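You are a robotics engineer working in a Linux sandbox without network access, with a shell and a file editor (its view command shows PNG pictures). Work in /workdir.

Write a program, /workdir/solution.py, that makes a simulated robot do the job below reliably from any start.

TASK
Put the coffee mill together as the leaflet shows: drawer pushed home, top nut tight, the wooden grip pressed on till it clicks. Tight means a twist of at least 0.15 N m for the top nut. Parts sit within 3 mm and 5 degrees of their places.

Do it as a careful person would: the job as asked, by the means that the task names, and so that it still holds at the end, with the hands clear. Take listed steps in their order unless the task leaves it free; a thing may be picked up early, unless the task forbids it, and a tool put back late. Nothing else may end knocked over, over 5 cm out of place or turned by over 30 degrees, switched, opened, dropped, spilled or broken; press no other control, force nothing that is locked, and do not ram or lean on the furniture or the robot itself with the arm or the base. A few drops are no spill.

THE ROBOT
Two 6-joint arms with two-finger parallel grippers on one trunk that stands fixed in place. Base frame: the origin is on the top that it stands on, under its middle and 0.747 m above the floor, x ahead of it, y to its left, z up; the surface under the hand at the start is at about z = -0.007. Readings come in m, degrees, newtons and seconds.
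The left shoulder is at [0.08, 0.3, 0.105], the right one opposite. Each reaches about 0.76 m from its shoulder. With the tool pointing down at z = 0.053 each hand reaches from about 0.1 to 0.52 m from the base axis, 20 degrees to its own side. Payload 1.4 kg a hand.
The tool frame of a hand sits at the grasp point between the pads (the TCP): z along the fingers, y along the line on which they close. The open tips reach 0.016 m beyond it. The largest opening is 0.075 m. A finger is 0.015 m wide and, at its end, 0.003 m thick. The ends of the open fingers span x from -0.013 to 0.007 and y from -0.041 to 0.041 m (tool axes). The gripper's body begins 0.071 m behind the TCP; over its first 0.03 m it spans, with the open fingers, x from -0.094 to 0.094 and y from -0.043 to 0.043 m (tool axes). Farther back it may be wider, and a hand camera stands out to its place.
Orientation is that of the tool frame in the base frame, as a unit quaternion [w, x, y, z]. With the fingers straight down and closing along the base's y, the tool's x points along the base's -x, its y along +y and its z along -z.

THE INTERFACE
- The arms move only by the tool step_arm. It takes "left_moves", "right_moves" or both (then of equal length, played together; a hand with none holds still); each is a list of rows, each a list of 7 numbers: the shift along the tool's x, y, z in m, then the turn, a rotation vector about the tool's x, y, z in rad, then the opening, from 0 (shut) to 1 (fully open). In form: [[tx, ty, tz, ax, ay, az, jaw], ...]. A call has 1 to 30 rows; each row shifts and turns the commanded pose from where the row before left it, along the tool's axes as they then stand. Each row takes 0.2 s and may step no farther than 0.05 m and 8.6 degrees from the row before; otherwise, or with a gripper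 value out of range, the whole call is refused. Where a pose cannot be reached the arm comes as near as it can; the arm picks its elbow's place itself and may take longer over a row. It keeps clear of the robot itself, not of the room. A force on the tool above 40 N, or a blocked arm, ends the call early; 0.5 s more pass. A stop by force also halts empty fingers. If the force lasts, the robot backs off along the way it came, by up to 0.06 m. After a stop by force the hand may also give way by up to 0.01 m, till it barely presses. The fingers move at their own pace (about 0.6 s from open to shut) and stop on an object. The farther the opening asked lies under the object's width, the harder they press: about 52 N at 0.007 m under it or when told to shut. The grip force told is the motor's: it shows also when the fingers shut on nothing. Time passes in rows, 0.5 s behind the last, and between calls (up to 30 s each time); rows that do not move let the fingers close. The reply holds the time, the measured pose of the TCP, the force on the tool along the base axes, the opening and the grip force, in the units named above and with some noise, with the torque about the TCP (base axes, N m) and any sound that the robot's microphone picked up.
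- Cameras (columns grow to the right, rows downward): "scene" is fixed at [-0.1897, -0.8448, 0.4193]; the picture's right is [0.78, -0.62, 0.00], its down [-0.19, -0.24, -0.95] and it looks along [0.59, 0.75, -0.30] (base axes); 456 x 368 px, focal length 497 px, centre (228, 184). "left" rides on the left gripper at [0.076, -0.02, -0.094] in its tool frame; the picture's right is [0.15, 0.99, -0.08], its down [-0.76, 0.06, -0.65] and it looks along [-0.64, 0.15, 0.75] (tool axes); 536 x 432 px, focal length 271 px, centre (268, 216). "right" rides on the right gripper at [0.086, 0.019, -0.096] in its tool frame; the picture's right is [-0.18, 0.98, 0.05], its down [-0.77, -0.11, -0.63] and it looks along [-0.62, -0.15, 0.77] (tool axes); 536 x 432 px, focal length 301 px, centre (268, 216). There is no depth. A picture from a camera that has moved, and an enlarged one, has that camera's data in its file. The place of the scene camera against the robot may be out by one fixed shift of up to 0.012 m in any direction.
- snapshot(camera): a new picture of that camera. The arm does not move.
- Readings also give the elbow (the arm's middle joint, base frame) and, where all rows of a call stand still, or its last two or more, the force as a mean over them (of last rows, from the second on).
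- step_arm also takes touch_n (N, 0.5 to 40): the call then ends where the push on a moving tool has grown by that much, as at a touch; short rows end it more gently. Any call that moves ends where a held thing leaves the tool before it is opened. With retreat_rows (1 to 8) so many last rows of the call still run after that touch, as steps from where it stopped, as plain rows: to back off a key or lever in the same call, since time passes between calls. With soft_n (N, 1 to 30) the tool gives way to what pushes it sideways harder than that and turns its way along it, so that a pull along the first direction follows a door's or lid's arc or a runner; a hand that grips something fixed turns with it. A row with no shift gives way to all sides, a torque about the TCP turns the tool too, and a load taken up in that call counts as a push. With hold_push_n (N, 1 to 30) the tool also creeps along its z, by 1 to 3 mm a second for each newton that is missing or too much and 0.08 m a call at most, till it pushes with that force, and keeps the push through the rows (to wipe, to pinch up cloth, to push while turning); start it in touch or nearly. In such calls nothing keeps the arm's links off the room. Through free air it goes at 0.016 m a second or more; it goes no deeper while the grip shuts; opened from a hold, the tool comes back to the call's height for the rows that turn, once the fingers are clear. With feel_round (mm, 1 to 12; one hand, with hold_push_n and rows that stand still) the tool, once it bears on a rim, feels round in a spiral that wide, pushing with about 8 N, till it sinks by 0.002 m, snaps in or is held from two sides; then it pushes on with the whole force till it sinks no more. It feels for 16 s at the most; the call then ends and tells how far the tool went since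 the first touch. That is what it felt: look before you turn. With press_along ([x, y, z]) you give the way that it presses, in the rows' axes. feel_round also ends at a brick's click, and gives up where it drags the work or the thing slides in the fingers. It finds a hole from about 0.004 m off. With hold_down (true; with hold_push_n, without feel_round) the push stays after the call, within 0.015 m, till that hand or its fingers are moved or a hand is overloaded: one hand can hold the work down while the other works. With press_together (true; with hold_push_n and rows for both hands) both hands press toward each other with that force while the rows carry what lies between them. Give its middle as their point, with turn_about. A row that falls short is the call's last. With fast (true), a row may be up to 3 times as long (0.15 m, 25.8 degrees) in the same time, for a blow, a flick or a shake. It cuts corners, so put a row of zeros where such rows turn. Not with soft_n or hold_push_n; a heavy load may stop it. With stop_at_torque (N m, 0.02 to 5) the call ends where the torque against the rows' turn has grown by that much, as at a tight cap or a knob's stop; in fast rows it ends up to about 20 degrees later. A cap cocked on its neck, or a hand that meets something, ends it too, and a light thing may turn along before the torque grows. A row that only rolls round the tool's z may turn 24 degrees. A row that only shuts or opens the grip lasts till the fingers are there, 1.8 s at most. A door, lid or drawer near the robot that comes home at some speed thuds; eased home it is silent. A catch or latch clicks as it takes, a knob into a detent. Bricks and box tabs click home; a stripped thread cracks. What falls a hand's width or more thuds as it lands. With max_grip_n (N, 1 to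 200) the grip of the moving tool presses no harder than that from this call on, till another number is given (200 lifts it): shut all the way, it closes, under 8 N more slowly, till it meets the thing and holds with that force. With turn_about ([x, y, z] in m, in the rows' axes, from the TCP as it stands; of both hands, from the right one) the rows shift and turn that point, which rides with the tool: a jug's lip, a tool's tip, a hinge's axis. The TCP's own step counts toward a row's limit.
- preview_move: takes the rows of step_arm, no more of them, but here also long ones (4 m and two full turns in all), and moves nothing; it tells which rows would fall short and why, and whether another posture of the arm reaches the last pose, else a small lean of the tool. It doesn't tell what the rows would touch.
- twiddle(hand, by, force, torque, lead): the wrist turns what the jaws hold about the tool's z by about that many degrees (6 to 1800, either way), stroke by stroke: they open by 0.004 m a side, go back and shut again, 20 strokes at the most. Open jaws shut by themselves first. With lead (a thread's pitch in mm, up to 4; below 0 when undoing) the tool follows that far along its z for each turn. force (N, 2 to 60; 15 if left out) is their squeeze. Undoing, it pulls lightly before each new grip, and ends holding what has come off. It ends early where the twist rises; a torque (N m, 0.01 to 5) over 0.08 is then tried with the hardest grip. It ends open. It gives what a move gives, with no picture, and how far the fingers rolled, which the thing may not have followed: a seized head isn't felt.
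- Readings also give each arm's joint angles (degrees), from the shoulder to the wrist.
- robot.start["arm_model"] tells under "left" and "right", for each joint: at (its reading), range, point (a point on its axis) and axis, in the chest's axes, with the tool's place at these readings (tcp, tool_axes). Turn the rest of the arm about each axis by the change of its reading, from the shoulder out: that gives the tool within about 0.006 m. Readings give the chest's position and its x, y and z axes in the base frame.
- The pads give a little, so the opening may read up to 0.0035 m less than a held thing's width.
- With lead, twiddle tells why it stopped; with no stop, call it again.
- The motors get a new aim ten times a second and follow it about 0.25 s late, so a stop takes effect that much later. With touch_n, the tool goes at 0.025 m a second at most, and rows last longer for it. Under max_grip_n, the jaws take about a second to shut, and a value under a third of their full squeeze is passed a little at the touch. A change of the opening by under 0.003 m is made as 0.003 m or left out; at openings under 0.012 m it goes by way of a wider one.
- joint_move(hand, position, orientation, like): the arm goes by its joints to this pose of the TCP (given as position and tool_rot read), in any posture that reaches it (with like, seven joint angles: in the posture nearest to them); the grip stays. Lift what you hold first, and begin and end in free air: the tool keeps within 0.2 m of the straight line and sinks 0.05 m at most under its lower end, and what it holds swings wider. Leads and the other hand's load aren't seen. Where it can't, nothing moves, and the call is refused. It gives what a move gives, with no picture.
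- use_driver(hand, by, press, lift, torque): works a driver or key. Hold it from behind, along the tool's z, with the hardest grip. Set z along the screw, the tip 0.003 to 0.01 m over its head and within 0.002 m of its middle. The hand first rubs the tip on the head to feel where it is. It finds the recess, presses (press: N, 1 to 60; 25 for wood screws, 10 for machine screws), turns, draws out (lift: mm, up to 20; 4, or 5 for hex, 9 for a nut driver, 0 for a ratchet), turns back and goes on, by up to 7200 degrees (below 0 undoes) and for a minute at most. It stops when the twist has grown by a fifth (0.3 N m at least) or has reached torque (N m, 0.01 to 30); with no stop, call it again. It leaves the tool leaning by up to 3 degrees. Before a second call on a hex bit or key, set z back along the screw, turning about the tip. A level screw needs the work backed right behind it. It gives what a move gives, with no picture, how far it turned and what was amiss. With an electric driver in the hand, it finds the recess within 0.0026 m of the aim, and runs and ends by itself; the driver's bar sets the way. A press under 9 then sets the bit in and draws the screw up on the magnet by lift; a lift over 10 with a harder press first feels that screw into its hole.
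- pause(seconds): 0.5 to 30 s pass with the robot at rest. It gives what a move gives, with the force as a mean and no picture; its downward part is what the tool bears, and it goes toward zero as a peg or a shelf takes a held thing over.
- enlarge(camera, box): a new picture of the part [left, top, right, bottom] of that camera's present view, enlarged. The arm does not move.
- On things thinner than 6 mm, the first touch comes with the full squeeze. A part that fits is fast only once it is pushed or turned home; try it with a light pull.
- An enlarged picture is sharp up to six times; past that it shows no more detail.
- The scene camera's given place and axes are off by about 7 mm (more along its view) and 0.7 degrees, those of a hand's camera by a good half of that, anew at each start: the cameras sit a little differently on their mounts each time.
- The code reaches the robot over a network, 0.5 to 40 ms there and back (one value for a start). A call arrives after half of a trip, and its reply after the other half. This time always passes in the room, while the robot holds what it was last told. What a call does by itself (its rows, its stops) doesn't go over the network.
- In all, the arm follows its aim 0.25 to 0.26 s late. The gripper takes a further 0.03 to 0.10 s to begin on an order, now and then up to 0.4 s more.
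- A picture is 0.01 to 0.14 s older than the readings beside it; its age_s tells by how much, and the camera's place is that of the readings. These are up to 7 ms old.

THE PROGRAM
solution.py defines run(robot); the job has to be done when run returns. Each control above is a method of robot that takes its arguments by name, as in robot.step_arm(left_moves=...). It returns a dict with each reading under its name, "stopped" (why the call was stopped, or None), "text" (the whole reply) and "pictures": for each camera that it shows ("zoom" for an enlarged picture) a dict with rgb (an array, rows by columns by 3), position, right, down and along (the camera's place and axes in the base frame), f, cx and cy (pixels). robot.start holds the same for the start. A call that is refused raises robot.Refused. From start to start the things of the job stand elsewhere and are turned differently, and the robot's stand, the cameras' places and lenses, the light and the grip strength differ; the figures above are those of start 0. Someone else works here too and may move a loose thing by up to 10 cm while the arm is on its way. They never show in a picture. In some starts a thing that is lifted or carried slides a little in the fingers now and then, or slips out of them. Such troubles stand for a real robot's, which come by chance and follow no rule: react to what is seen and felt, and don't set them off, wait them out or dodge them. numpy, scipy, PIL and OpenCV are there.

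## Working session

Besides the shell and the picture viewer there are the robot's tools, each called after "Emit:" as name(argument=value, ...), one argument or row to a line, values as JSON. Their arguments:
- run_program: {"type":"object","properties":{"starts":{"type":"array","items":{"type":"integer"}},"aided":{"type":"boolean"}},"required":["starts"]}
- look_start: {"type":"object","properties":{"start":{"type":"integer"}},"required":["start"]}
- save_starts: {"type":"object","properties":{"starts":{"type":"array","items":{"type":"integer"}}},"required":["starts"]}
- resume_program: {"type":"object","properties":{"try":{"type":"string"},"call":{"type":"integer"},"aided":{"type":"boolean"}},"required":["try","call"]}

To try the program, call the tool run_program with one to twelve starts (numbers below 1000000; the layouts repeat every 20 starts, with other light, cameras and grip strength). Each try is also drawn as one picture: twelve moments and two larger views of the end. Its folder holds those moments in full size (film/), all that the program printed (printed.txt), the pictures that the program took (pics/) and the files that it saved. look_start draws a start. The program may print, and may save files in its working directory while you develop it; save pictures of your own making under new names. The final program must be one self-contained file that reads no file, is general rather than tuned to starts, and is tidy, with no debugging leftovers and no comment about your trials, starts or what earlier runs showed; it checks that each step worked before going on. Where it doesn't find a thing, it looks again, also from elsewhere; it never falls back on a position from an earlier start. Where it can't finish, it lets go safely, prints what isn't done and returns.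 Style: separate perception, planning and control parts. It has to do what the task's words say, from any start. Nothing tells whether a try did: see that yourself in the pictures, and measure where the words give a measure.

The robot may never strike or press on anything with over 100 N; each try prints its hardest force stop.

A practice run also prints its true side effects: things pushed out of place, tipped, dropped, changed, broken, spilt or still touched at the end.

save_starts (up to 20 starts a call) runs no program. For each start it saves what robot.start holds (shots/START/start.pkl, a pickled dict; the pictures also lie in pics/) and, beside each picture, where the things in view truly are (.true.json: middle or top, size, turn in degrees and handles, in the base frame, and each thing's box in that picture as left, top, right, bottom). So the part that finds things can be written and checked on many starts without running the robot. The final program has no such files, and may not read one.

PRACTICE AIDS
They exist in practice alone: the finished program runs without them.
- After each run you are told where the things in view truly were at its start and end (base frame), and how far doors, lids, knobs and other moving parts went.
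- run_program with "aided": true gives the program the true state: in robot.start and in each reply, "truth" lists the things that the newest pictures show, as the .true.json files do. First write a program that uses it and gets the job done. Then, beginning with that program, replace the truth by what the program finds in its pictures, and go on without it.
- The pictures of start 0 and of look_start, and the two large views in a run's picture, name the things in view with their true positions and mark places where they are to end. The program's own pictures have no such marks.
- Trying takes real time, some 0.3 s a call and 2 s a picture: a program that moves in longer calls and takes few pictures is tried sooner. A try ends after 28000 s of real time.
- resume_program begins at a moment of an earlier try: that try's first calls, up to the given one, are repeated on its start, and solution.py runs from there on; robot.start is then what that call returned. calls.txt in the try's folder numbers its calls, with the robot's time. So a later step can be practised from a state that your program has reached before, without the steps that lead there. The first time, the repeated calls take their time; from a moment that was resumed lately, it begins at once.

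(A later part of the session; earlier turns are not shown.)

```bash
cd /workdir && wc -l solution.py src/* && diff solution.py tmp/solution_059.py && echo same; awk 'length>120' solution.py | wc -l
```

```text
  3059 solution.py
    24 src/00_head.py
   164 src/10_geometry.py
   191 src/20_solids.py
    47 src/21_shapes.py
    14 src/22_gripper.py
   231 src/30_calibration.py
   233 src/32_fit.py
   117 src/34_search.py
   101 src/36_room.py
   179 src/40_scene.py
   136 src/42_tracking.py
   243 src/48_grasps.py
   423 src/50_planning.py
   292 src/60_control.py
   297 src/64_handling.py
   372 src/70_job.py
  6123 total
same
27
```

```bash
cd /workdir && cat src/70_job.py
```

```text
# ---------------------------------------------------------------------------
# The job
# ---------------------------------------------------------------------------

ATTEMPTS = 9
EASY_ENOUGH = 4.0  # a transfer that costs more is worth setting the part down somewhere better first
DRAWER_ENTRY = [(100.5, 3.3), (96, 3.3), (94, 0), (91, 1)]  # out and up (mm): against the lintel, onto the sill, in
DRAWER_BALANCE = 38.5  # mm; a drawer that is let go farther out tips down
YAW_SEARCH = {"ring": 4 * DEG, "crank": 12 * DEG}  # how far to turn a keyed part that doesn't drop in
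LET_GO = {name: (2.6, 6.5) for name in SEATED} | {  # from how high (mm) a part is left to drop home: at first, and at last
    "ring": (5, 6), "nut": (2, 2.5)}
SNUG, TIGHT = 0.13, 0.37  # N m
TIGHT_ENOUGH = 0.26  # N m; where the fingers slip on the nut, stroke after stroke, before it feels tight
HUB_TOP = (0, 0, 11.2)  # mm, on the crank
NUT_WIDTH, NUT_TRAVEL, NUT_DROP = 23 * MM, 7 * MM, 0.27 * MM  # the drop is that of one stroke


class Assembly(Handler):
    """The leaflet's steps. Each one raises Trouble unless it has seen or felt that it worked."""

    def steps(self):
        mounting = {name: (f"put the {name} on", self.mount, name) for name in SEATED}
        return [("put the drawer in", self.insert_drawer), ("push the drawer home", self.push_drawer),
                *list(mounting.values())[:-1], ("tighten the nut", self.tighten_nut), mounting["grip"],
                ("press the grip till it clicks", self.press_grip), ("check that the drawer is home", self.push_drawer)]

    def attempt(self, title, step, *arguments):
        self.doubted.clear()
        for count in range(ATTEMPTS):
            dbg_mark(self, title)  #DBG
            try:
                self.planner.whim = 0.5 * max(count - 1, 0)
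                if count:
                    self.recover()
                if count in (3, 6):
                    self.put_down()
                if self.scene.lost:
                    self.find_lost()
                if count in (3, 6):
                    self.review()
                return step(*arguments)
            except Trouble as trouble:
                print(f"To {title}: {trouble}.")
                dbg("TROUBLE", trouble)  #DBG
        raise Trouble(f"it didn't work in {ATTEMPTS} attempts")

    def put_down(self):
        """Sets down whatever is held, if there is a place for it."""
        site = aligned(settled(self.parts["mill"]), UP)
        for name in self.held_parts():
            with contextlib.suppress(Trouble):
                move = self.planner.mill_move(site) if name == "mill" else self.planner.aside(name, site)
                self.carry(name, planned(move))

    def finish(self):
        """Takes both hands away, empty."""
        with contextlib.suppress(Trouble):
            self.recover()
        self.put_down()
        for arm in self.arms * 2:
            with contextlib.suppress(Trouble):
                self.park(arm)

    # Making room

    def make_room(self):
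        """Brings the mill to where both arms can work on it, and moves the parts that are in the way there."""
        fixed = {"holder", "shaft"}
        for _ in range(10):
            site, in_way = self.planner.site(fixed)
            held = self.held_parts()
            name = [*held, *in_way, "mill"][0]
            if name != "mill":
                move = self.planner.aside(name, site)
                self.carry(name, move) if move else fixed.add(name)
            elif held or not np.allclose(site, self.parts["mill"].pose):
                self.carry(name, planned(self.planner.mill_move(site)))
            else:
                return

    def plan_fitting(self, name):
        """The transfer to a part's place; if that is awkward, the part is first set down where it is easier."""
        for _ in range(3):
            transfer = self.planner.fitting(name)
            if transfer and (transfer.cost < EASY_ENOUGH or len(self.scene.group(name)) > 1):
                return transfer
            move = self.planner.aside(name, self.parts["mill"].pose)
            if move is None or transfer and transfer.cost < move.cost:
                return planned(transfer)
            self.carry(name, move)
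        return planned(self.planner.fitting(name))

    # The drawer

    def drawer_out(self):
        return drawer_out(self.parts["mill"], self.parts["drawer"].pose)

    def front(self):
        return self.parts["mill"].point([(x, -56, z) for x in (-45, 0, 45) for z in (15, 60)])

    def insert_drawer(self):
        rig, mill, drawer = self.rig, self.parts["mill"], self.parts["drawer"]
        if drawer in self.scene.stack:
            return
        if "drawer" not in self.held_parts():
            self.make_room()
        transfer = self.plan_fitting("drawer")
        arm = transfer.arm
        self.fetch("drawer", transfer, self.front())
        self.sight(arm, mill.corners())
        rig.slide(arm, drawer_pose(mill, 108, 3) @ inverse(arm.hold))
        for entry in [[(104, 3.5)]] + [DRAWER_ENTRY] * 4:
            self.sight(arm, self.front())
            dbg("out", self.drawer_out(), dbg_true("drawer"))  #DBG
            if self.drawer_out() < DRAWER_LENGTH - 2:
                break
            for out, up in entry:
                self.bring(arm, drawer_pose(mill, out, up), (0, DRAWER_LENGTH, 16), spread(1, 0.7, 1, 1), 12 if out > 100 else 2)
        for out in (70, 34, 30):
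            rig.slide(arm, drawer_pose(mill, out, 1.5) @ inverse(arm.hold), 4 * MM)
            self.sight(arm, self.front())
            dbg("out", self.drawer_out(), out, dbg_true("drawer"))  #DBG
            if self.drawer_out() > out + 10:
                raise Trouble("the drawer is stuck")
            if self.drawer_out() < DRAWER_BALANCE:
                break
        self.release(arm)
        self.scene.stack.append(drawer)

    def push_drawer(self):
        mill, drawer = self.parts["mill"], self.parts["drawer"]
        self.insert_drawer()
        for force in (1.5, 3, 5, None):
            push = planned(self.planner.push())
            arm, helper = push.arm, self.planner.other(push.arm)
            self.rig.withdraw(arm)
            self.watch(arm, push.stations, self.front())
            self.inspect(helper, "drawer")
            dbg("out", self.drawer_out(), dbg_true("drawer"))  #DBG
            if self.drawer_out() < 1.2:
                return
            if force is None:
                raise Trouble("the drawer doesn't go home")
            self.enter(arm, push.stations, push.width)
            self.inspect(arm, "drawer")
            way = drawer_pose(mill, [self.drawer_out() + 8, 0, -2], [misplacement("drawer", self.parts)[1] / MM, 0, 0]) @ push.grasp
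            self.rig.slide(arm, way[0])
            self.rig.trim(arm, way[0], way[0, :3, 3], spread(1.2, 2, 2, 2))
            self.rig.slide(arm, way[1], 3 * MM)
            arm.force = force * mill.pose[:3, 1]
            self.rig.slide(arm, way[2], 1 * MM)
            self.rig.relax(arm)
            drawer.pose = drawer_pose(mill, 0)

    # The parts on the shaft

    def inspect(self, arm, name, **scan):
        """Refines the pose of a part on the mill."""
        body = self.parts[name]
        if not refit_mounted(self.scene, name, self.views(arm, body.corners(1.3)), **scan):
            raise self.scene.lose(name)

    def mount(self, name):
        body, mill = self.parts[name], self.parts["mill"]
        if body in self.scene.stack:
            return
        if name == "crank":
            self.find_flats()
        if name == "grip":
            self.find_crank()
        transfer = self.plan_fitting(name)
        arm, yaw = transfer.arm, yaw_on(mill, transfer.stations[-1])
        self.fetch(name, transfer, self.around_gate(name))
        for station in transfer.stations[1:-1]:
            self.rig.slide(arm, station @ inverse(arm.hold))
        self.seat(arm, name, yaw)
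        self.release(arm)
        self.inspect(arm, name)
        dbg("placed", name, np.array(misplacement(name, self.parts)) / [MM, MM, DEG], dbg_true(name))  #DBG
        if not in_place(name, self.parts):
            raise Trouble(f"the {name} doesn't sit right")
        self.scene.stack.append(body)

    def around_gate(self, name):
        top = self.parts["mill"].point((0, 0, SEAT_TOP + 15)) if GATES[name][1] == "mill" else self.parts[GATES[name][1]].point(GATES[name][2])
        reach = 0.04 if GATES[name][1] == "mill" else 0.02
        return top + np.array(list(itertools.product((-reach, reach), (-reach, reach), (-0.02, 0.005))))

    def seat(self, arm, name, yaw):
        """Lowers the held part till it is seen to rest in its place."""
        for count, offset in enumerate((0, 0, 1, -1, 2, -2) if name in YAW_SEARCH else (0, 0, 0, 0)):
            turned = yaw + offset * YAW_SEARCH.get(name, 0)
            if self.over_gate(name) > -5 * MM:
                self.thread(arm, name, turned)
            else:
                higher = lifted(place_for(name, self.parts, turned), misplacement(name, self.parts)[1] + 3 * MM)
                self.rig.slide(arm, higher @ inverse(arm.hold), 3 * MM)
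                self.bring(arm, higher, (0, 0, GATES[name][0]), spread(0.6, 1.5, 0.8, 1.5))
            if self.over_gate(name) < -2 * MM:
                if not self.sink(arm, name, turned):
                    self.jiggle(arm, name, turned)
                    self.sink(arm, name, turned)
            self.sight(arm, self.around_gate(name))
            self.rig.relax(arm)
            dbg("seat", name, np.array(misplacement(name, self.parts)) / [MM, MM, DEG], dbg_true(name))  #DBG
            if misplacement(name, self.parts)[1] < np.interp(count, (0, 2), LET_GO[name]) * MM:
                return
        raise Trouble(f"the {name} doesn't go down")

    def over_gate(self, name):
        return (self.parts[name].pose - gate_for(name, self.parts, 0))[2, 3]

    def thread(self, arm, name, yaw):
        """Lines the held part up just over its gate, and swings it through with the shoulder alone."""
        body, mouth = arm.load, (0, 0, GATES[name][0])
        for height in (42 * MM, 7 * MM) if name == "shaft" and self.over_gate(name) > 0.04 else (7 * MM,):
            self.sight(arm, self.around_gate(name))
            pose = lifted(gate_for(name, self.parts, yaw), height)
            if norm(pose[:3, 3] - body.pose[:3, 3]) > 6 * MM:
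                self.rig.slide(arm, pose @ inverse(arm.hold))
            self.bring(arm, pose, mouth, spread(1.5, 2.5, 1, 1))
        self.sight(arm, self.around_gate(name))
        arc = arm.slopes(body.point(mouth))[:3, 1]
        self.bring(arm, shift(arc / arc[2] * 2.5 * MM) @ gate_for(name, self.parts, yaw), mouth, spread(0.45, 1.5, 0.8, 1), on_arc=True)
        self.rig.drive({arm: np.linspace(arm.q, arm.q - SHOULDER * (self.over_gate(name) + 6 * MM) / arc[2], 5)[1:]})
        dbg("gate", (body.pose - gate_for(name, self.parts, yaw))[:3, 3] / MM, dbg_true(name))  #DBG

    def sink(self, arm, name, yaw):
        """Slides the held part down for as long as it goes, and leaves it lightly pressed; tells whether it is down."""
        place = place_for(name, self.parts, yaw)
        while True:
            before = misplacement(name, self.parts)[1]
            height = max(before - 16 * MM, -5 * MM)
            self.rig.slide(arm, lifted(place, height) @ inverse(arm.hold), 3 * MM)
            dbg("down", (arm.load.pose - place)[:3, 3] / MM)  #DBG
            after = misplacement(name, self.parts)[1]
            if height < -4 * MM or before - after < 9 * MM:
                return after < LET_GO[name][0] * MM

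    def jiggle(self, arm, name, yaw):
        """Rubs the held part round in small circles on whatever it has caught on."""
        self.rig.relax(arm)
        dbg("TEXT", "jiggle")  #DBG
        place = lifted(place_for(name, self.parts, yaw), misplacement(name, self.parts)[1] - 4 * MM)
        angles = np.linspace(0, 6 * np.pi, 25)
        sizes = np.interp(angles, np.array([0, 3, 5, 6]) * np.pi, [0.3, 1, 1, 0])
        poses = (shift(apply(turn(2, angles), [3.5 * MM, 0, 0]) * sizes[:, None]) @ place
                 @ turn(2, 2 * YAW_SEARCH.get(name, 0) * np.sin(angles / 3)))
        path = arm.joints_at(poses @ inverse(arm.hold))
        self.rig.drive({arm: np.vstack([arm.q, path[joint_room(path) > 0]])})

    def find_flats(self):
        """Finds how the hexagon at the top of the shaft is turned."""
        points = self.parts["shaft"].point(list(itertools.product((-12, 12), (-12, 12), (112, 142))))
        if not refit_flats(self.scene, self.close_up(points, 0.17, 30 * DEG)):
            raise self.scene.lose("mill")
        dbg("flats", yaw_on(self.parts["mill"], self.parts["shaft"].pose) / DEG % 60, dbg_true("shaft"))  #DBG

    # The nut and the grip

    def find_crank(self):
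        if not refit_crank(self.scene, self.close_up(all_round(self.parts["crank"]), 0.24, 35 * DEG)):
            raise self.scene.lose("crank")
        dbg("crank", yaw_on(self.parts["mill"], self.parts["crank"].pose) / DEG, dbg_true("crank"))  #DBG

    def tighten_nut(self):
        """One hand stands in the crank's way; the other turns the nut, stroke by stroke, till its twist is high."""
        self.mount("nut")
        self.find_crank()
        rig, nut, work = self.rig, self.parts["nut"], planned(self.planner.nut_work())
        arm, helper = work.arm, self.planner.other(work.arm)
        self.enter(helper, work.post)
        rig.slide(helper, work.post[1])
        self.enter(arm, work.way, opening_for(NUT_WIDTH))
        self.inspect(arm, "nut")
        rig.slide(arm, nut_tools(nut, work.yaw, work.pitch))
        friction, twists = self.stroke(work, 0), [0] * 6
        while min(twists[-2:]) < TIGHT and min(twists[-3:]) < TIGHT_ENOUGH:
            if len(twists) > 50:
                raise Trouble("the nut doesn't get tight")
            firm = twists[-1] > SNUG or misplacement("nut", self.parts)[1] < 1.2 * MM - NUT_TRAVEL
            twists.append(self.stroke(work, FULL_SQUEEZE if firm else 15, friction))
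            if twists[-1] < TIGHT_ENOUGH:
                nut.pose = lifted(nut.pose, -NUT_DROP)
            if len(twists) == 8:
                refit_crank(self.scene, self.views(arm, all_round(self.parts["crank"])))
            if len(twists) % 4 == 0 or firm:
                refit_mounted(self.scene, "nut", self.views(arm, nut.corners(1.6)))
            dbg("stroke", len(twists) - 6, twists[-1], np.array(misplacement("nut", self.parts)) / [MM, MM, DEG], dbg_true("nut"), friction)  #DBG
        for name in SPINDLE[:-1]:
            self.parts[name].pose = place_for(name, self.parts, yaw_on(self.parts["mill"], self.parts[name].pose))
        nut.pose = lifted(nut.pose, -NUT_TRAVEL)
        self.find_crank()
        self.inspect(arm, "nut")
        dbg("placed", "nut", np.array(misplacement("nut", self.parts)) / [MM, MM, DEG], dbg_true("nut"))  #DBG
        dbg("TEXT", "nutgap %.1f" % ((nut.pose[2, 3] - self.parts["crank"].point(HUB_TOP)[2]) / MM))  #DBG
        if nut.pose[2, 3] > self.parts["crank"].point(HUB_TOP)[2] + 2 * MM:
            raise Trouble("the nut is stuck before it is down")

    def stroke(self, work, squeeze, friction=0.0):
        """Turns the hand back, grips the nut, turns it and lets go; returns the twist beyond the wrist's friction.

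        A light grip slips before the mill is dragged round, and with no grip it is the friction itself that is felt.
        """
        rig, arm, helper, nut = self.rig, work.arm, self.planner.other(work.arm), self.parts["nut"]
        tools = nut_tools(nut, work.yaw + STROKE, work.pitch)
        path = arm.joints_at(tools)
        rig.drive({arm: path[norm(path - arm.q, axis=1).argmin()::-1]})
        if squeeze:
            rig.trim(arm, tools[0], apply(tools[0], PAD), spread(1.2, 1.2, 1.5, 3), tries=6)
            rig.set_gap(arm, 0, squeeze)
            if abs(arm.gap - NUT_WIDTH * nut.scale) > 2.5 * MM:
                raise Trouble("the fingers missed the nut")
        twists = []
        with contextlib.suppress(Slip):
            for leg in np.linspace(path[:-1], path[1:], 4, axis=1) if squeeze == FULL_SQUEEZE else [path]:
                rig.drive({arm: np.vstack([leg[1:], leg[[-1, -1, -1]]]), helper: helper.joints_at(work.post[[1, 1]])})
                twists.append(rig.twist(arm) - friction)
                if squeeze == FULL_SQUEEZE: dbg("hard", len(twists), twists[-1], rig.twist(helper), arm.gap / MM, dbg_true("nut"), dbg_true("crank"))  #DBG
                if twists[-1] > TIGHT:
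                    break
                helper.force = max(twists[-1], 0) / POST_RADIUS * apply(turn(2, work.azimuth), [0, 1, 0])
                arm.force = -helper.force  # between them the hands bear the twist, so that the mill isn't shoved
        rig.relax(arm, helper)
        rig.set_gap(arm, opening_for(NUT_WIDTH))
        return max(twists, default=1.5 * SNUG)

    def press_grip(self):
        """Squeezes the grip and the crank's end together between the fingers, so that the mill bears nothing."""
        self.mount("grip")
        rig, clamp = self.rig, planned(self.planner.clamp())
        arm, crank = clamp.arm, self.parts["crank"]
        rig.withdraw(arm)
        self.watch(arm, clamp.stations, self.parts["grip"].corners())
        self.enter(arm, clamp.stations, FULL_GAP)
        self.inspect(arm, "grip")
        tool = crank.pose @ clamp.grasp
        rig.slide(arm, tool)
        rig.trim(arm, tool, apply(tool, PAD), spread(1.2, 1.2, 2, 2))
        clicks = rig.clicks
        for squeeze in (10, 25, 45, FULL_SQUEEZE):
            rig.set_gap(arm, 0, squeeze)
            dbg("squeeze", squeeze, arm.gap / MM / crank.scale, rig.clicks)  #DBG
            if rig.clicks > clicks:
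                break
        home = rig.clicks > clicks or 41.5 * MM < arm.gap / crank.scale < 43 * MM
        rig.set_gap(arm, FULL_GAP)
        rig.withdraw(arm)
        self.inspect(arm, "grip")
        if not home or not in_place("grip", self.parts):
            raise Trouble("the grip didn't click home")


def planned(plan):
    if plan is None:
        raise Trouble("neither arm can get at it")
    return plan


def run(robot):
    job = Assembly(robot)
    to_do = job.steps()
    try:
        job.survey()
        while to_do:
            job.attempt(*to_do[0])
            del to_do[0]
    except (Trouble, robot.Refused) as trouble:
        print(f"Giving up: {trouble}.")
    if job.scene.room is not None:
        job.finish()
    print("Not done: " + "; ".join(step[0] for step in to_do) + "." if to_do else "The mill is put together.")
```

```bash
cd /workdir && cat src/00_head.py src/10_geometry.py src/20_solids.py src/21_shapes.py src/22_gripper.py
```

```text
"""Assembles the coffee mill with two soft arms and their hand cameras."""

import contextlib
import copy
import itertools
import re
from dataclasses import dataclass, field, replace

import cv2
import numpy as np
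from numpy.linalg import norm
from scipy import ndimage, sparse
from scipy.sparse.csgraph import connected_components, dijkstra
from scipy.spatial import ConvexHull
from scipy.spatial.distance import cdist
from scipy.spatial.transform import Rotation


class Trouble(Exception):
    """A step can't be done, or didn't work."""


class Slip(Trouble):
    """What the fingers held hasn't followed them."""
# ---------------------------------------------------------------------------
# Geometry and kinematics
# ---------------------------------------------------------------------------

DEG = np.pi / 180
MM = 1e-3
UP = np.array([0.0, 0.0, 1.0])
ALL_ROUND = np.arange(0, 360, 15) * DEG
SIDES = {"left": 1.0, "right": -1.0}


def turn(axis, angle):
    """Homogeneous rotation(s) about the x (0), y (1) or z (2) axis."""
    angle = np.asarray(angle, float)
    out = np.zeros(angle.shape + (4, 4))
    i, j = (axis + 1) % 3, (axis + 2) % 3
    out[..., axis, axis] = out[..., 3, 3] = 1
    out[..., i, i] = out[..., j, j] = np.cos(angle)
    out[..., j, i] = np.sin(angle)
    out[..., i, j] = -out[..., j, i]
    return out


def shift(offset):
    """Homogeneous translation(s)."""
    offset = np.asarray(offset, float)
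    out = np.broadcast_to(np.eye(4), offset.shape[:-1] + (4, 4)).copy()
    out[..., :3, 3] = offset
    return out


def lifted(pose, height):
    return shift(np.multiply.outer(height, UP)) @ pose


def about(point, motion):
    """The same motion, but with its turn taken about a point."""
    return shift(point) @ motion @ shift(-point)


def inverse(pose):
    out = np.zeros_like(pose)
    out[..., :3, :3] = np.swapaxes(pose[..., :3, :3], -1, -2)
    out[..., :3, 3:] = -out[..., :3, :3] @ pose[..., :3, 3:]
    out[..., 3, 3] = 1
    return out


def apply(pose, points):
    """Points (n, 3) or one point, carried by one pose or a stack of poses."""
    points = np.asarray(points, float)
    if points.ndim == 1:
        return pose[..., :3, :3] @ points + pose[..., :3, 3]
    return points @ np.swapaxes(pose[..., :3, :3], -1, -2) + pose[..., None, :3, 3]


def from_twist(twist):
    """Pose from a shift and a rotation vector."""
    out = shift(twist[:3])
    out[:3, :3] = cv2.Rodrigues(np.array(twist[3:6], float))[0]
    return out


def to_twist(pose):
    return np.r_[pose[:3, 3], Rotation.from_matrix(pose[:3, :3]).as_rotvec()]


def pose_error(pose, goal, point):
    """The shift of a point that rides on a pose, and the turn, that bring the pose to a goal."""
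    motion = goal @ inverse(pose)
    return np.r_[apply(motion, point) - point, to_twist(motion)[3:]]


def unit(vector):
    return vector / np.maximum(norm(vector, axis=-1, keepdims=True), 1e-12)


def wrap(angle, period=2 * np.pi):
    return (angle + period / 2) % period - period / 2


def heading(vector):
    return np.arctan2(vector[..., 1], vector[..., 0])


def lean(pose):
    """Angle between a pose's z axis and the vertical."""
    return np.arccos(np.clip(pose[..., 2, 2], -1, 1))


def aligned(pose, axis):
    """The pose turned the shortest way, about its origin, till its z axis is `axis`."""
    cross = np.cross(pose[:3, 2], axis)
    angle = np.arctan2(norm(cross), pose[:3, 2] @ axis)
    out = pose.copy()
    out[:3, :3] = cv2.Rodrigues(unit(cross) * angle)[0] @ pose[:3, :3]
    return out


def between(start, end, count):
    """Poses along the straight way from start (left out) to end."""
    twist = to_twist(inverse(start) @ end)
    return np.array([start @ from_twist(twist * k / count) for k in range(1, count + 1)])


UPPER_ARM, FOREARM, FOREARM_BEND = 0.264, np.hypot(0.245, 0.06), np.arctan2(0.06, 0.245)
SHOULDER_OFFSET, WRIST_LINK = 0.02, 0.074
WRIST_TO_TCP = np.array([0.044, 0.0, 0.1663])
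JOINT_MIN = np.array([-148, -88, 2, -88, -88, -118]) * DEG
JOINT_MAX = np.array([148, 118, 175, 88, 88, 118]) * DEG
ARM_BASES = {side: shift([0.06, 0.3 * sign, 0.105]) for side, sign in SIDES.items()}


def arm_points(q):
    """Shoulder, elbow, forearm end and wrist centre in the arm's own frame, for joint angles (..., 6)."""
    pitch = np.stack([q[..., 1] * 0 + np.pi / 2, q[..., 1], q[..., 1] + q[..., 2] - FOREARM_BEND,
                      q[..., 1:4].sum(-1)], -1)
    lengths = np.array([SHOULDER_OFFSET, UPPER_ARM, FOREARM, WRIST_LINK])
    out, up = np.cumsum(lengths * np.sin(pitch), -1), np.cumsum(lengths * np.cos(pitch), -1)
    return np.stack([out * np.cos(q[..., :1]), out * np.sin(q[..., :1]), up], -1)


def tool_pose(q):
    """Forward kinematics; both arms use the same joint senses here."""
    return (shift(arm_points(q)[..., 3, :]) @ turn(2, q[..., 0]) @ turn(1, q[..., 1:4].sum(-1))
            @ turn(0, q[..., 4]) @ turn(2, q[..., 5]) @ shift(WRIST_TO_TCP))


def joints_for(pose):
    """Inverse kinematics, elbow up; NaN where the pose is out of reach."""
    wrist = apply(pose, -WRIST_TO_TCP)
    yaw = heading(wrist)
    local = turn(2, -yaw) @ pose
    pitch = np.arctan2(local[..., 0, 2], local[..., 2, 2]) % (2 * np.pi)
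    out = np.hypot(wrist[..., 0], wrist[..., 1]) - SHOULDER_OFFSET - WRIST_LINK * np.sin(pitch)
    up = wrist[..., 2] - WRIST_LINK * np.cos(pitch)
    cosine = (out ** 2 + up ** 2 - UPPER_ARM ** 2 - FOREARM ** 2) / (2 * UPPER_ARM * FOREARM)
    bend = np.arccos(np.where(np.abs(cosine) < 0.985, cosine, np.nan))
    shoulder = np.arctan2(out, up) - np.arctan2(FOREARM * np.sin(bend), UPPER_ARM + FOREARM * cosine)
    elbow = bend + FOREARM_BEND
    return np.stack([yaw, shoulder, elbow, pitch - shoulder - elbow,
                     -np.arcsin(np.clip(local[..., 1, 2], -1, 1)),
                     np.arctan2(local[..., 1, 0], local[..., 1, 1])], -1)


def jacobian(q, point):
    """Velocity of a point that rides on the tool, and the tool's spin, per joint."""
    shoulder, elbow, forearm, wrist = arm_points(q)
    frame = turn(2, q[0]) @ turn(1, q[1:4].sum())
    axes = np.array([UP, frame[:3, 1], frame[:3, 1], frame[:3, 1], frame[:3, 0],
                     (frame @ turn(0, q[4]))[:3, 2]])
    origins = np.array([np.zeros(3), shoulder, elbow, forearm, wrist, wrist])
    return np.vstack([np.cross(axes, point - origins).T, axes.T])


def gravity_torques(q):
    """Rough torque that the arm's own weight puts on each joint."""
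    points = arm_points(q)
    middles = (points[1:] + points[:-1]) / 2
    hand = apply(tool_pose(q), [-0.04, 0, -0.11])
    torques = np.zeros(6)
    for last, (point, mass) in enumerate(zip([*middles, points[3], hand], [1.2, 0.9, 0.45, 0.35, 0.7]), 2):
        torques[:last] -= 9.81 * mass * jacobian(q, point)[2, :last]
    return torques
# ---------------------------------------------------------------------------
# Shape models
#
# A solid gives its signed distance and samples of its edges. A sample is a row
# of: point, tangent, the normals of the two faces that meet there, whether the
# edge shows even when it isn't the outline, and its rounding radius.
# ---------------------------------------------------------------------------

def edge_rows(points, tangent, first, second, sharp, rounding=0.0):
    rows = np.zeros((len(points), 14))
    for at, values in zip((0, 3, 6, 9), (points, tangent, first, second)):
        rows[:, at:at + 3] = values
    rows[:, 12], rows[:, 13] = sharp, rounding
    return rows


def spaced(start, end):
    """Sample points on a line; long lines get them more thinly."""
    count = int(1.1 * (norm(end - start) / MM) ** 0.75 + 0.63)
    return start + np.outer((np.arange(count) + 0.5) / max(count, 1), end - start)


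class Convex:
    """The convex hull of some corners (mm), optionally with rounded edges."""

    def __init__(self, corners, rounding=0.0):
        self.corners, self.rounding = np.array(corners, float) * MM, rounding * MM
        hull = ConvexHull(self.corners)
        self.planes = hull.equations[np.unique(hull.equations.round(7) + 0.0, axis=0, return_index=True)[1]]
        touching = np.abs(self.corners @ self.planes[:, :3].T + self.planes[:, 3]) < 1e-7
        rows = []
        for i, j in itertools.combinations(range(len(self.corners)), 2):
            normals = self.planes[touching[i] & touching[j], :3]
            if len(normals) == 2:
                start, end = self.corners[[i, j]]
                rows.append(edge_rows(spaced(start, end), unit(end - start), *normals,
                                      normals[0] @ normals[1] < 0.8, self.rounding))
        self.edges = np.vstack(rows)

    def distance(self, points):
        return (points @ self.planes[:, :3].T + self.planes[:, 3]).max(-1) - self.rounding


class Block(Convex):
    """A box over three ranges (mm), optionally with a bore along the z axis."""

    def __init__(self, x, y, z, rounding=0.0, bore=0.0):
        ranges = [(min(r) + rounding, max(r) - rounding) for r in (x, y, z)]
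        super().__init__(list(itertools.product(*ranges)), rounding)
        self.middle, self.half = self.corners.mean(0), np.ptp(self.corners, axis=0) / 2
        self.bore = bore * MM

    def distance(self, points):
        beyond = np.abs(points - self.middle) - self.half
        signed = norm(np.maximum(beyond, 0), axis=-1) + np.minimum(beyond.max(-1), 0) - self.rounding
        return np.maximum(signed, self.bore - np.hypot(points[..., 0], points[..., 1])) if self.bore else signed


class Lathe:
    """A turned solid; its profile of (radius, height) in mm runs counter-clockwise."""
    FACETS = 72

    def __init__(self, profile, at=(0, 0, 0), tip=0.0, slot=None):
        self.profile = np.array(profile, float) * MM
        self.frame = shift(np.array(at) * MM) @ turn(0, tip)
        self.slot = slot
        self.steps = np.roll(self.profile, -1, 0) - self.profile
        normals = unit(self.steps)[:, ::-1] * [1, -1]
        rows = []
        for k, (corner, step) in enumerate(zip(self.profile, self.steps)):
            if corner[0] > 0:
                count = 4 * int(4.3 * (corner[0] / MM) ** 0.5)
                angles = (np.arange(count) + 0.5) * 2 * np.pi / count
                rows.append(edge_rows(self.spin(corner, angles), self.spin((1, 0), angles + np.pi / 2),
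                                      self.spin(normals[k - 1], angles), self.spin(normals[k], angles),
                                      normals[k - 1] @ normals[k] < 0.8))
            angles, half = np.arange(self.FACETS) * 2 * np.pi / self.FACETS, np.pi / self.FACETS
            for point in spaced(corner, corner + step):
                if point[0] > 0 and abs(normals[k, 0]) > 0.1:
                    rows.append(edge_rows(self.spin(point, angles), self.spin(unit(step), angles),
                                          self.spin(normals[k], angles - half),
                                          self.spin(normals[k], angles + half), False))
        self.edges = moved_edges(self.frame, np.vstack(rows))
        if slot:
            self.edges = self.edges[np.abs(self.edges[:, 1]) > slot * MM]

    @staticmethod
    def spin(point, angles):
        return np.c_[point[0] * np.cos(angles), point[0] * np.sin(angles), np.full(len(angles), point[1])]

    def distance(self, points):
        local = (points - self.frame[:3, 3]) @ self.frame[:3, :3]
        r = np.hypot(local[..., 0], local[..., 1])[..., None] - self.profile[:, 0]
        z = local[..., 2:] - self.profile[:, 1]
        dr, dz = self.steps.T
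        along = np.clip((r * dr + z * dz) / (dr ** 2 + dz ** 2), 0, 1)
        on_axis = (self.profile[:, 0] == 0) & (dr == 0)
        size = np.sqrt(((r - along * dr) ** 2 + (z - along * dz) ** 2 + on_axis).min(-1))
        crossings = ((z >= 0) != (z >= dz)) & ((z * dr - r * dz) * dz > 0)
        signed = np.where(crossings.sum(-1) % 2, -size, size)
        return np.maximum(signed, self.slot * MM - np.abs(local[..., 1])) if self.slot else signed


def moved_edges(pose, edges):
    out = edges.copy()
    out[:, :12] = (edges[:, :12].reshape(-1, 3) @ pose[:3, :3].T).reshape(-1, 12)
    out[:, :3] += pose[:3, 3]
    return out


def prism(outline_, heights):
    return Convex([(x, y, z) for x, y in outline_ for z in heights])


def hexagon(across, heights):
    """Corners of a hexagon with flats toward +x and -x, at each of the heights."""
    angles = (np.arange(6) + 0.5) * np.pi / 3
    return [(across / 3 ** 0.5 * np.cos(a), across / 3 ** 0.5 * np.sin(a), z) for z in heights for a in angles]


class Shape:
    """A union of solids."""

    def __init__(self, *solids):
        self.solids = solids
        kept = []
        for solid in solids:
            edges = solid.edges
            probe = edges[:, :3] + unit(edges[:, 6:9] + edges[:, 9:12]) * (edges[:, 13:] + 0.3 * MM)
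            exposed = np.ones(len(edges), bool)
            for other in solids:
                if other is not solid:
                    exposed &= other.distance(probe) > 0.27 * MM
            kept.append(edges[exposed])
        self.edges = np.vstack(kept)
        self.low = (self.edges[:, :3] - self.edges[:, 13:]).min(0)
        self.high = (self.edges[:, :3] + self.edges[:, 13:]).max(0)
        surface = self.edges[:, :3] + self.edges[:, 13:] * unit(self.edges[:, 6:9] + self.edges[:, 9:12])
        skin = [surface[norm(surface, axis=1).argmax()]]
        while (gaps := cdist(surface, skin).min(1)).max() > 15 * MM or len(skin) < 60:
            skin.append(surface[gaps.argmax()])
        self.skin = np.array(skin)

    def distance(self, points):
        return np.min([solid.distance(points) for solid in self.solids], axis=0)


@dataclass(eq=False)
class Body:
    """A shape at some pose and scale."""
    shape: Shape
    pose: np.ndarray
    scale: float = 1.0

    def at(self, pose):
        return Body(self.shape, pose, self.scale)

    def point(self, local_mm):
        return apply(self.pose, np.array(local_mm, float) * MM * self.scale)

    def middle(self):
        return apply(self.pose, (self.shape.low + self.shape.high) / 2 * self.scale)

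    def skin(self):
        """Points spread evenly over the body."""
        return apply(self.pose, self.shape.skin * self.scale)

    def corners(self, growth=1.0):
        corners = self.point(np.array(list(itertools.product(*zip(self.shape.low, self.shape.high)))) / MM)
        return self.middle() + growth * (corners - self.middle())

    def distance(self, points):
        return self.shape.distance((points - self.pose[:3, 3]) @ self.pose[:3, :3] / self.scale) * self.scale

    def hides(self, points, eye):
        """Which of the points this body hides from the eye."""
        start = apply(inverse(self.pose), points) / self.scale
        way = apply(inverse(self.pose), eye) / self.scale - start
        length, way = norm(way, axis=1), unit(way) + 1e-12
        low, high = (self.shape.low - start) / way, (self.shape.high - start) / way
        gone = np.maximum(np.minimum(low, high).max(1), 0)
        end = np.minimum(np.maximum(low, high).min(1), length)
        hidden, live = np.zeros(len(points), bool), np.flatnonzero(gone < end)
        for count in range(45):
            if not len(live):
                break
            free = self.shape.distance(start[live] + gone[live, None] * way[live])
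            hidden[live] = free < 0
            gone[live] += np.maximum(free, (0.6 + 0.08 * count) * MM)
            live = live[(free >= 0) & (gone[live] < end[live])]
        return hidden
SHAPES = {
    "mill": Shape(
        Block((-62.7, 62.7), (-54, 62.7), (3.5, 13), 2.5),
        *(Lathe([(0, 0), (7, 0), (7, 3.5), (0, 3.5)], (x, y, 0)) for x in (-47, 47) for y in (-42, 47)),
        Block((-60.8, 60.8), (-60.8, 60.8), (79, 90), 2.5, bore=31),
        Block((-53, -29.5), (-53, 53), (13, 79)),
        Block((29.5, 53), (-53, 53), (13, 79)),
        Block((-29.5, 29.5), (-53, -44), (49, 79)),
        Block((-29.5, 29.5), (44, 53), (13, 79)),
        Lathe([(16, 79), (32, 79), (32, 90), (29.3, 90), (29.3, 101), (27.4, 103), (22.1, 103), (21, 101.9),
               (21, 90), (16, 90)], slot=4.5),
        Block((-29.5, 29.5), (-8, 8), (58, 68), bore=5.5),
        Lathe([(3.9, 58), (7, 58), (7, 68), (3.9, 68)])),
    "drawer": Shape(
        Block((-28.5, 28.5), (0, 7.3), (0, 34.7)),
        *(prism([(23.8 * side, 7.3), (28.3 * side, 7.3), (28.3 * side, 91), (26.3 * side, 96.8),
                 (23.8 * side, 96.8)], (0, 32.8)) for side in (1, -1)),
        Block((-23.8, 23.8), (92.1, 96.8), (0, 31)),
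        Block((-23.8, 23.8), (7.3, 92.1), (0, 3.8)),
        Lathe([(0, 0), (3.2, 0), (3.2, 5), (7.4, 9.6), (7.4, 14.4), (4.5, 17.4), (0, 17.4)], (0, 0, 18.5), np.pi / 2)),
    "holder": Shape(Block((-28.6, 28.6), (-28.6, 28.6), (0, 24.7), 1.5)),
    "shaft": Shape(
        Lathe([(0, 0), (3, 0), (3, 20.7), (13.2, 20.7), (13.2, 24), (5.6, 47.6), (4.8, 47.6), (4.8, 118.5),
               (0, 118.5)]),
        Convex(hexagon(7.6, (118.5, 127.4)) + hexagon(5.5, (129.9,))),
        Lathe([(0, 129.9), (2.9, 129.9), (2.9, 138.4), (1.9, 140), (0, 140)])),
    "ring": Shape(
        Lathe([(15, 0), (20.6, 0), (20.6, 21), (17.6, 21), (12.9, 2.6)]),
        Block((20, 27.5), (-2.6, 2.6), (3, 11)),
        Block((-27.5, -20), (-2.6, 2.6), (3, 11))),
    "hopper": Shape(
        Lathe([(30.3, 0), (33.7, 0), (33.7, 22.7), (39.1, 33), (42, 46), (42.9, 61), (40.8, 61), (40, 46), (37.1, 34),
               (30.3, 23)]),
        Lathe([(5.4, 39), (9.9, 39), (9.9, 50), (5.4, 50)])),
    "lid": Shape(Lathe([(5.5, 5.8), (37, 5.8), (37, 0), (39.5, 0), (39.5, 5.8), (43.7, 5.8), (43.7, 8.7), (11.4, 8.7),
                        (11.4, 22), (5.5, 22)])),
    "collar": Shape(Lathe([(5.2, 0), (14, 0), (14, 10.7), (6.3, 10.7), (5.2, 9.6)])),
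    "crank": Shape(
        Lathe([(4.2, 0), (10.5, 0), (10.5, 11.2), (4.2, 11.2)]),
        Block((9, 74), (-5.5, 5.5), (0.3, 7.3), 0.8),
        Lathe([(0, 0), (8.3, 0), (8.3, 8.1), (2.9, 8.1), (2.9, 25.7), (1.8, 27.5), (0, 27.5)], (80.2, 0, 0))),
    "nut": Shape(Lathe([(0, 11), (3.1, 11), (3.1, 1), (4.1, 0), (7.6, 0), (7.6, 3.7), (11.7, 6), (11.7, 15.8),
                        (10.1, 18.1), (0, 18.1)])),
    "grip": Shape(Lathe([(0, 0), (8.5, 0), (8.1, 6), (11.5, 14), (12.9, 19.5), (13, 26), (10.2, 31.5), (5.2, 34.4),
                         (0, 34.4)])),
}
ROUND = ("hopper", "lid", "collar", "nut")  # parts that look the same from every side
FINGER_SECTIONS = [  # tool z, then the ranges of x and of y from the pad outward (mm)
    (16, (-3, 5.8), (0, 2.7)), (-11, (-28, 7), (0.9, 6)), (-34, (-58, 7), (1.6, 16)), (-54, (-94, 7), (2.2, 23))]
FINGERS = [Shape(*(Convex([(x, sign * y, z) for z, xs, ys in pair for x in xs for y in ys])
                   for pair in itertools.pairwise(FINGER_SECTIONS))) for sign in (1, -1)]
PALM = Shape(Block((-98, 10), (-62, 62), (-86, -54)))
MOTOR = Shape(Lathe([(0, -195), (29, -195), (29, -86), (0, -86)], (-44, 0, 0)))
FULL_GAP = 75 * MM
TIP = 16 * MM  # how far the fingers reach beyond the TCP


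def gripper_bodies(tool, gap):
    """The two fingers, the palm and the motor of a gripper."""
    fingers = [Body(shape, tool @ shift([0, sign * gap / 2, 0])) for shape, sign in zip(FINGERS, (1, -1))]
    return fingers + [Body(PALM, tool), Body(MOTOR, tool)]
```

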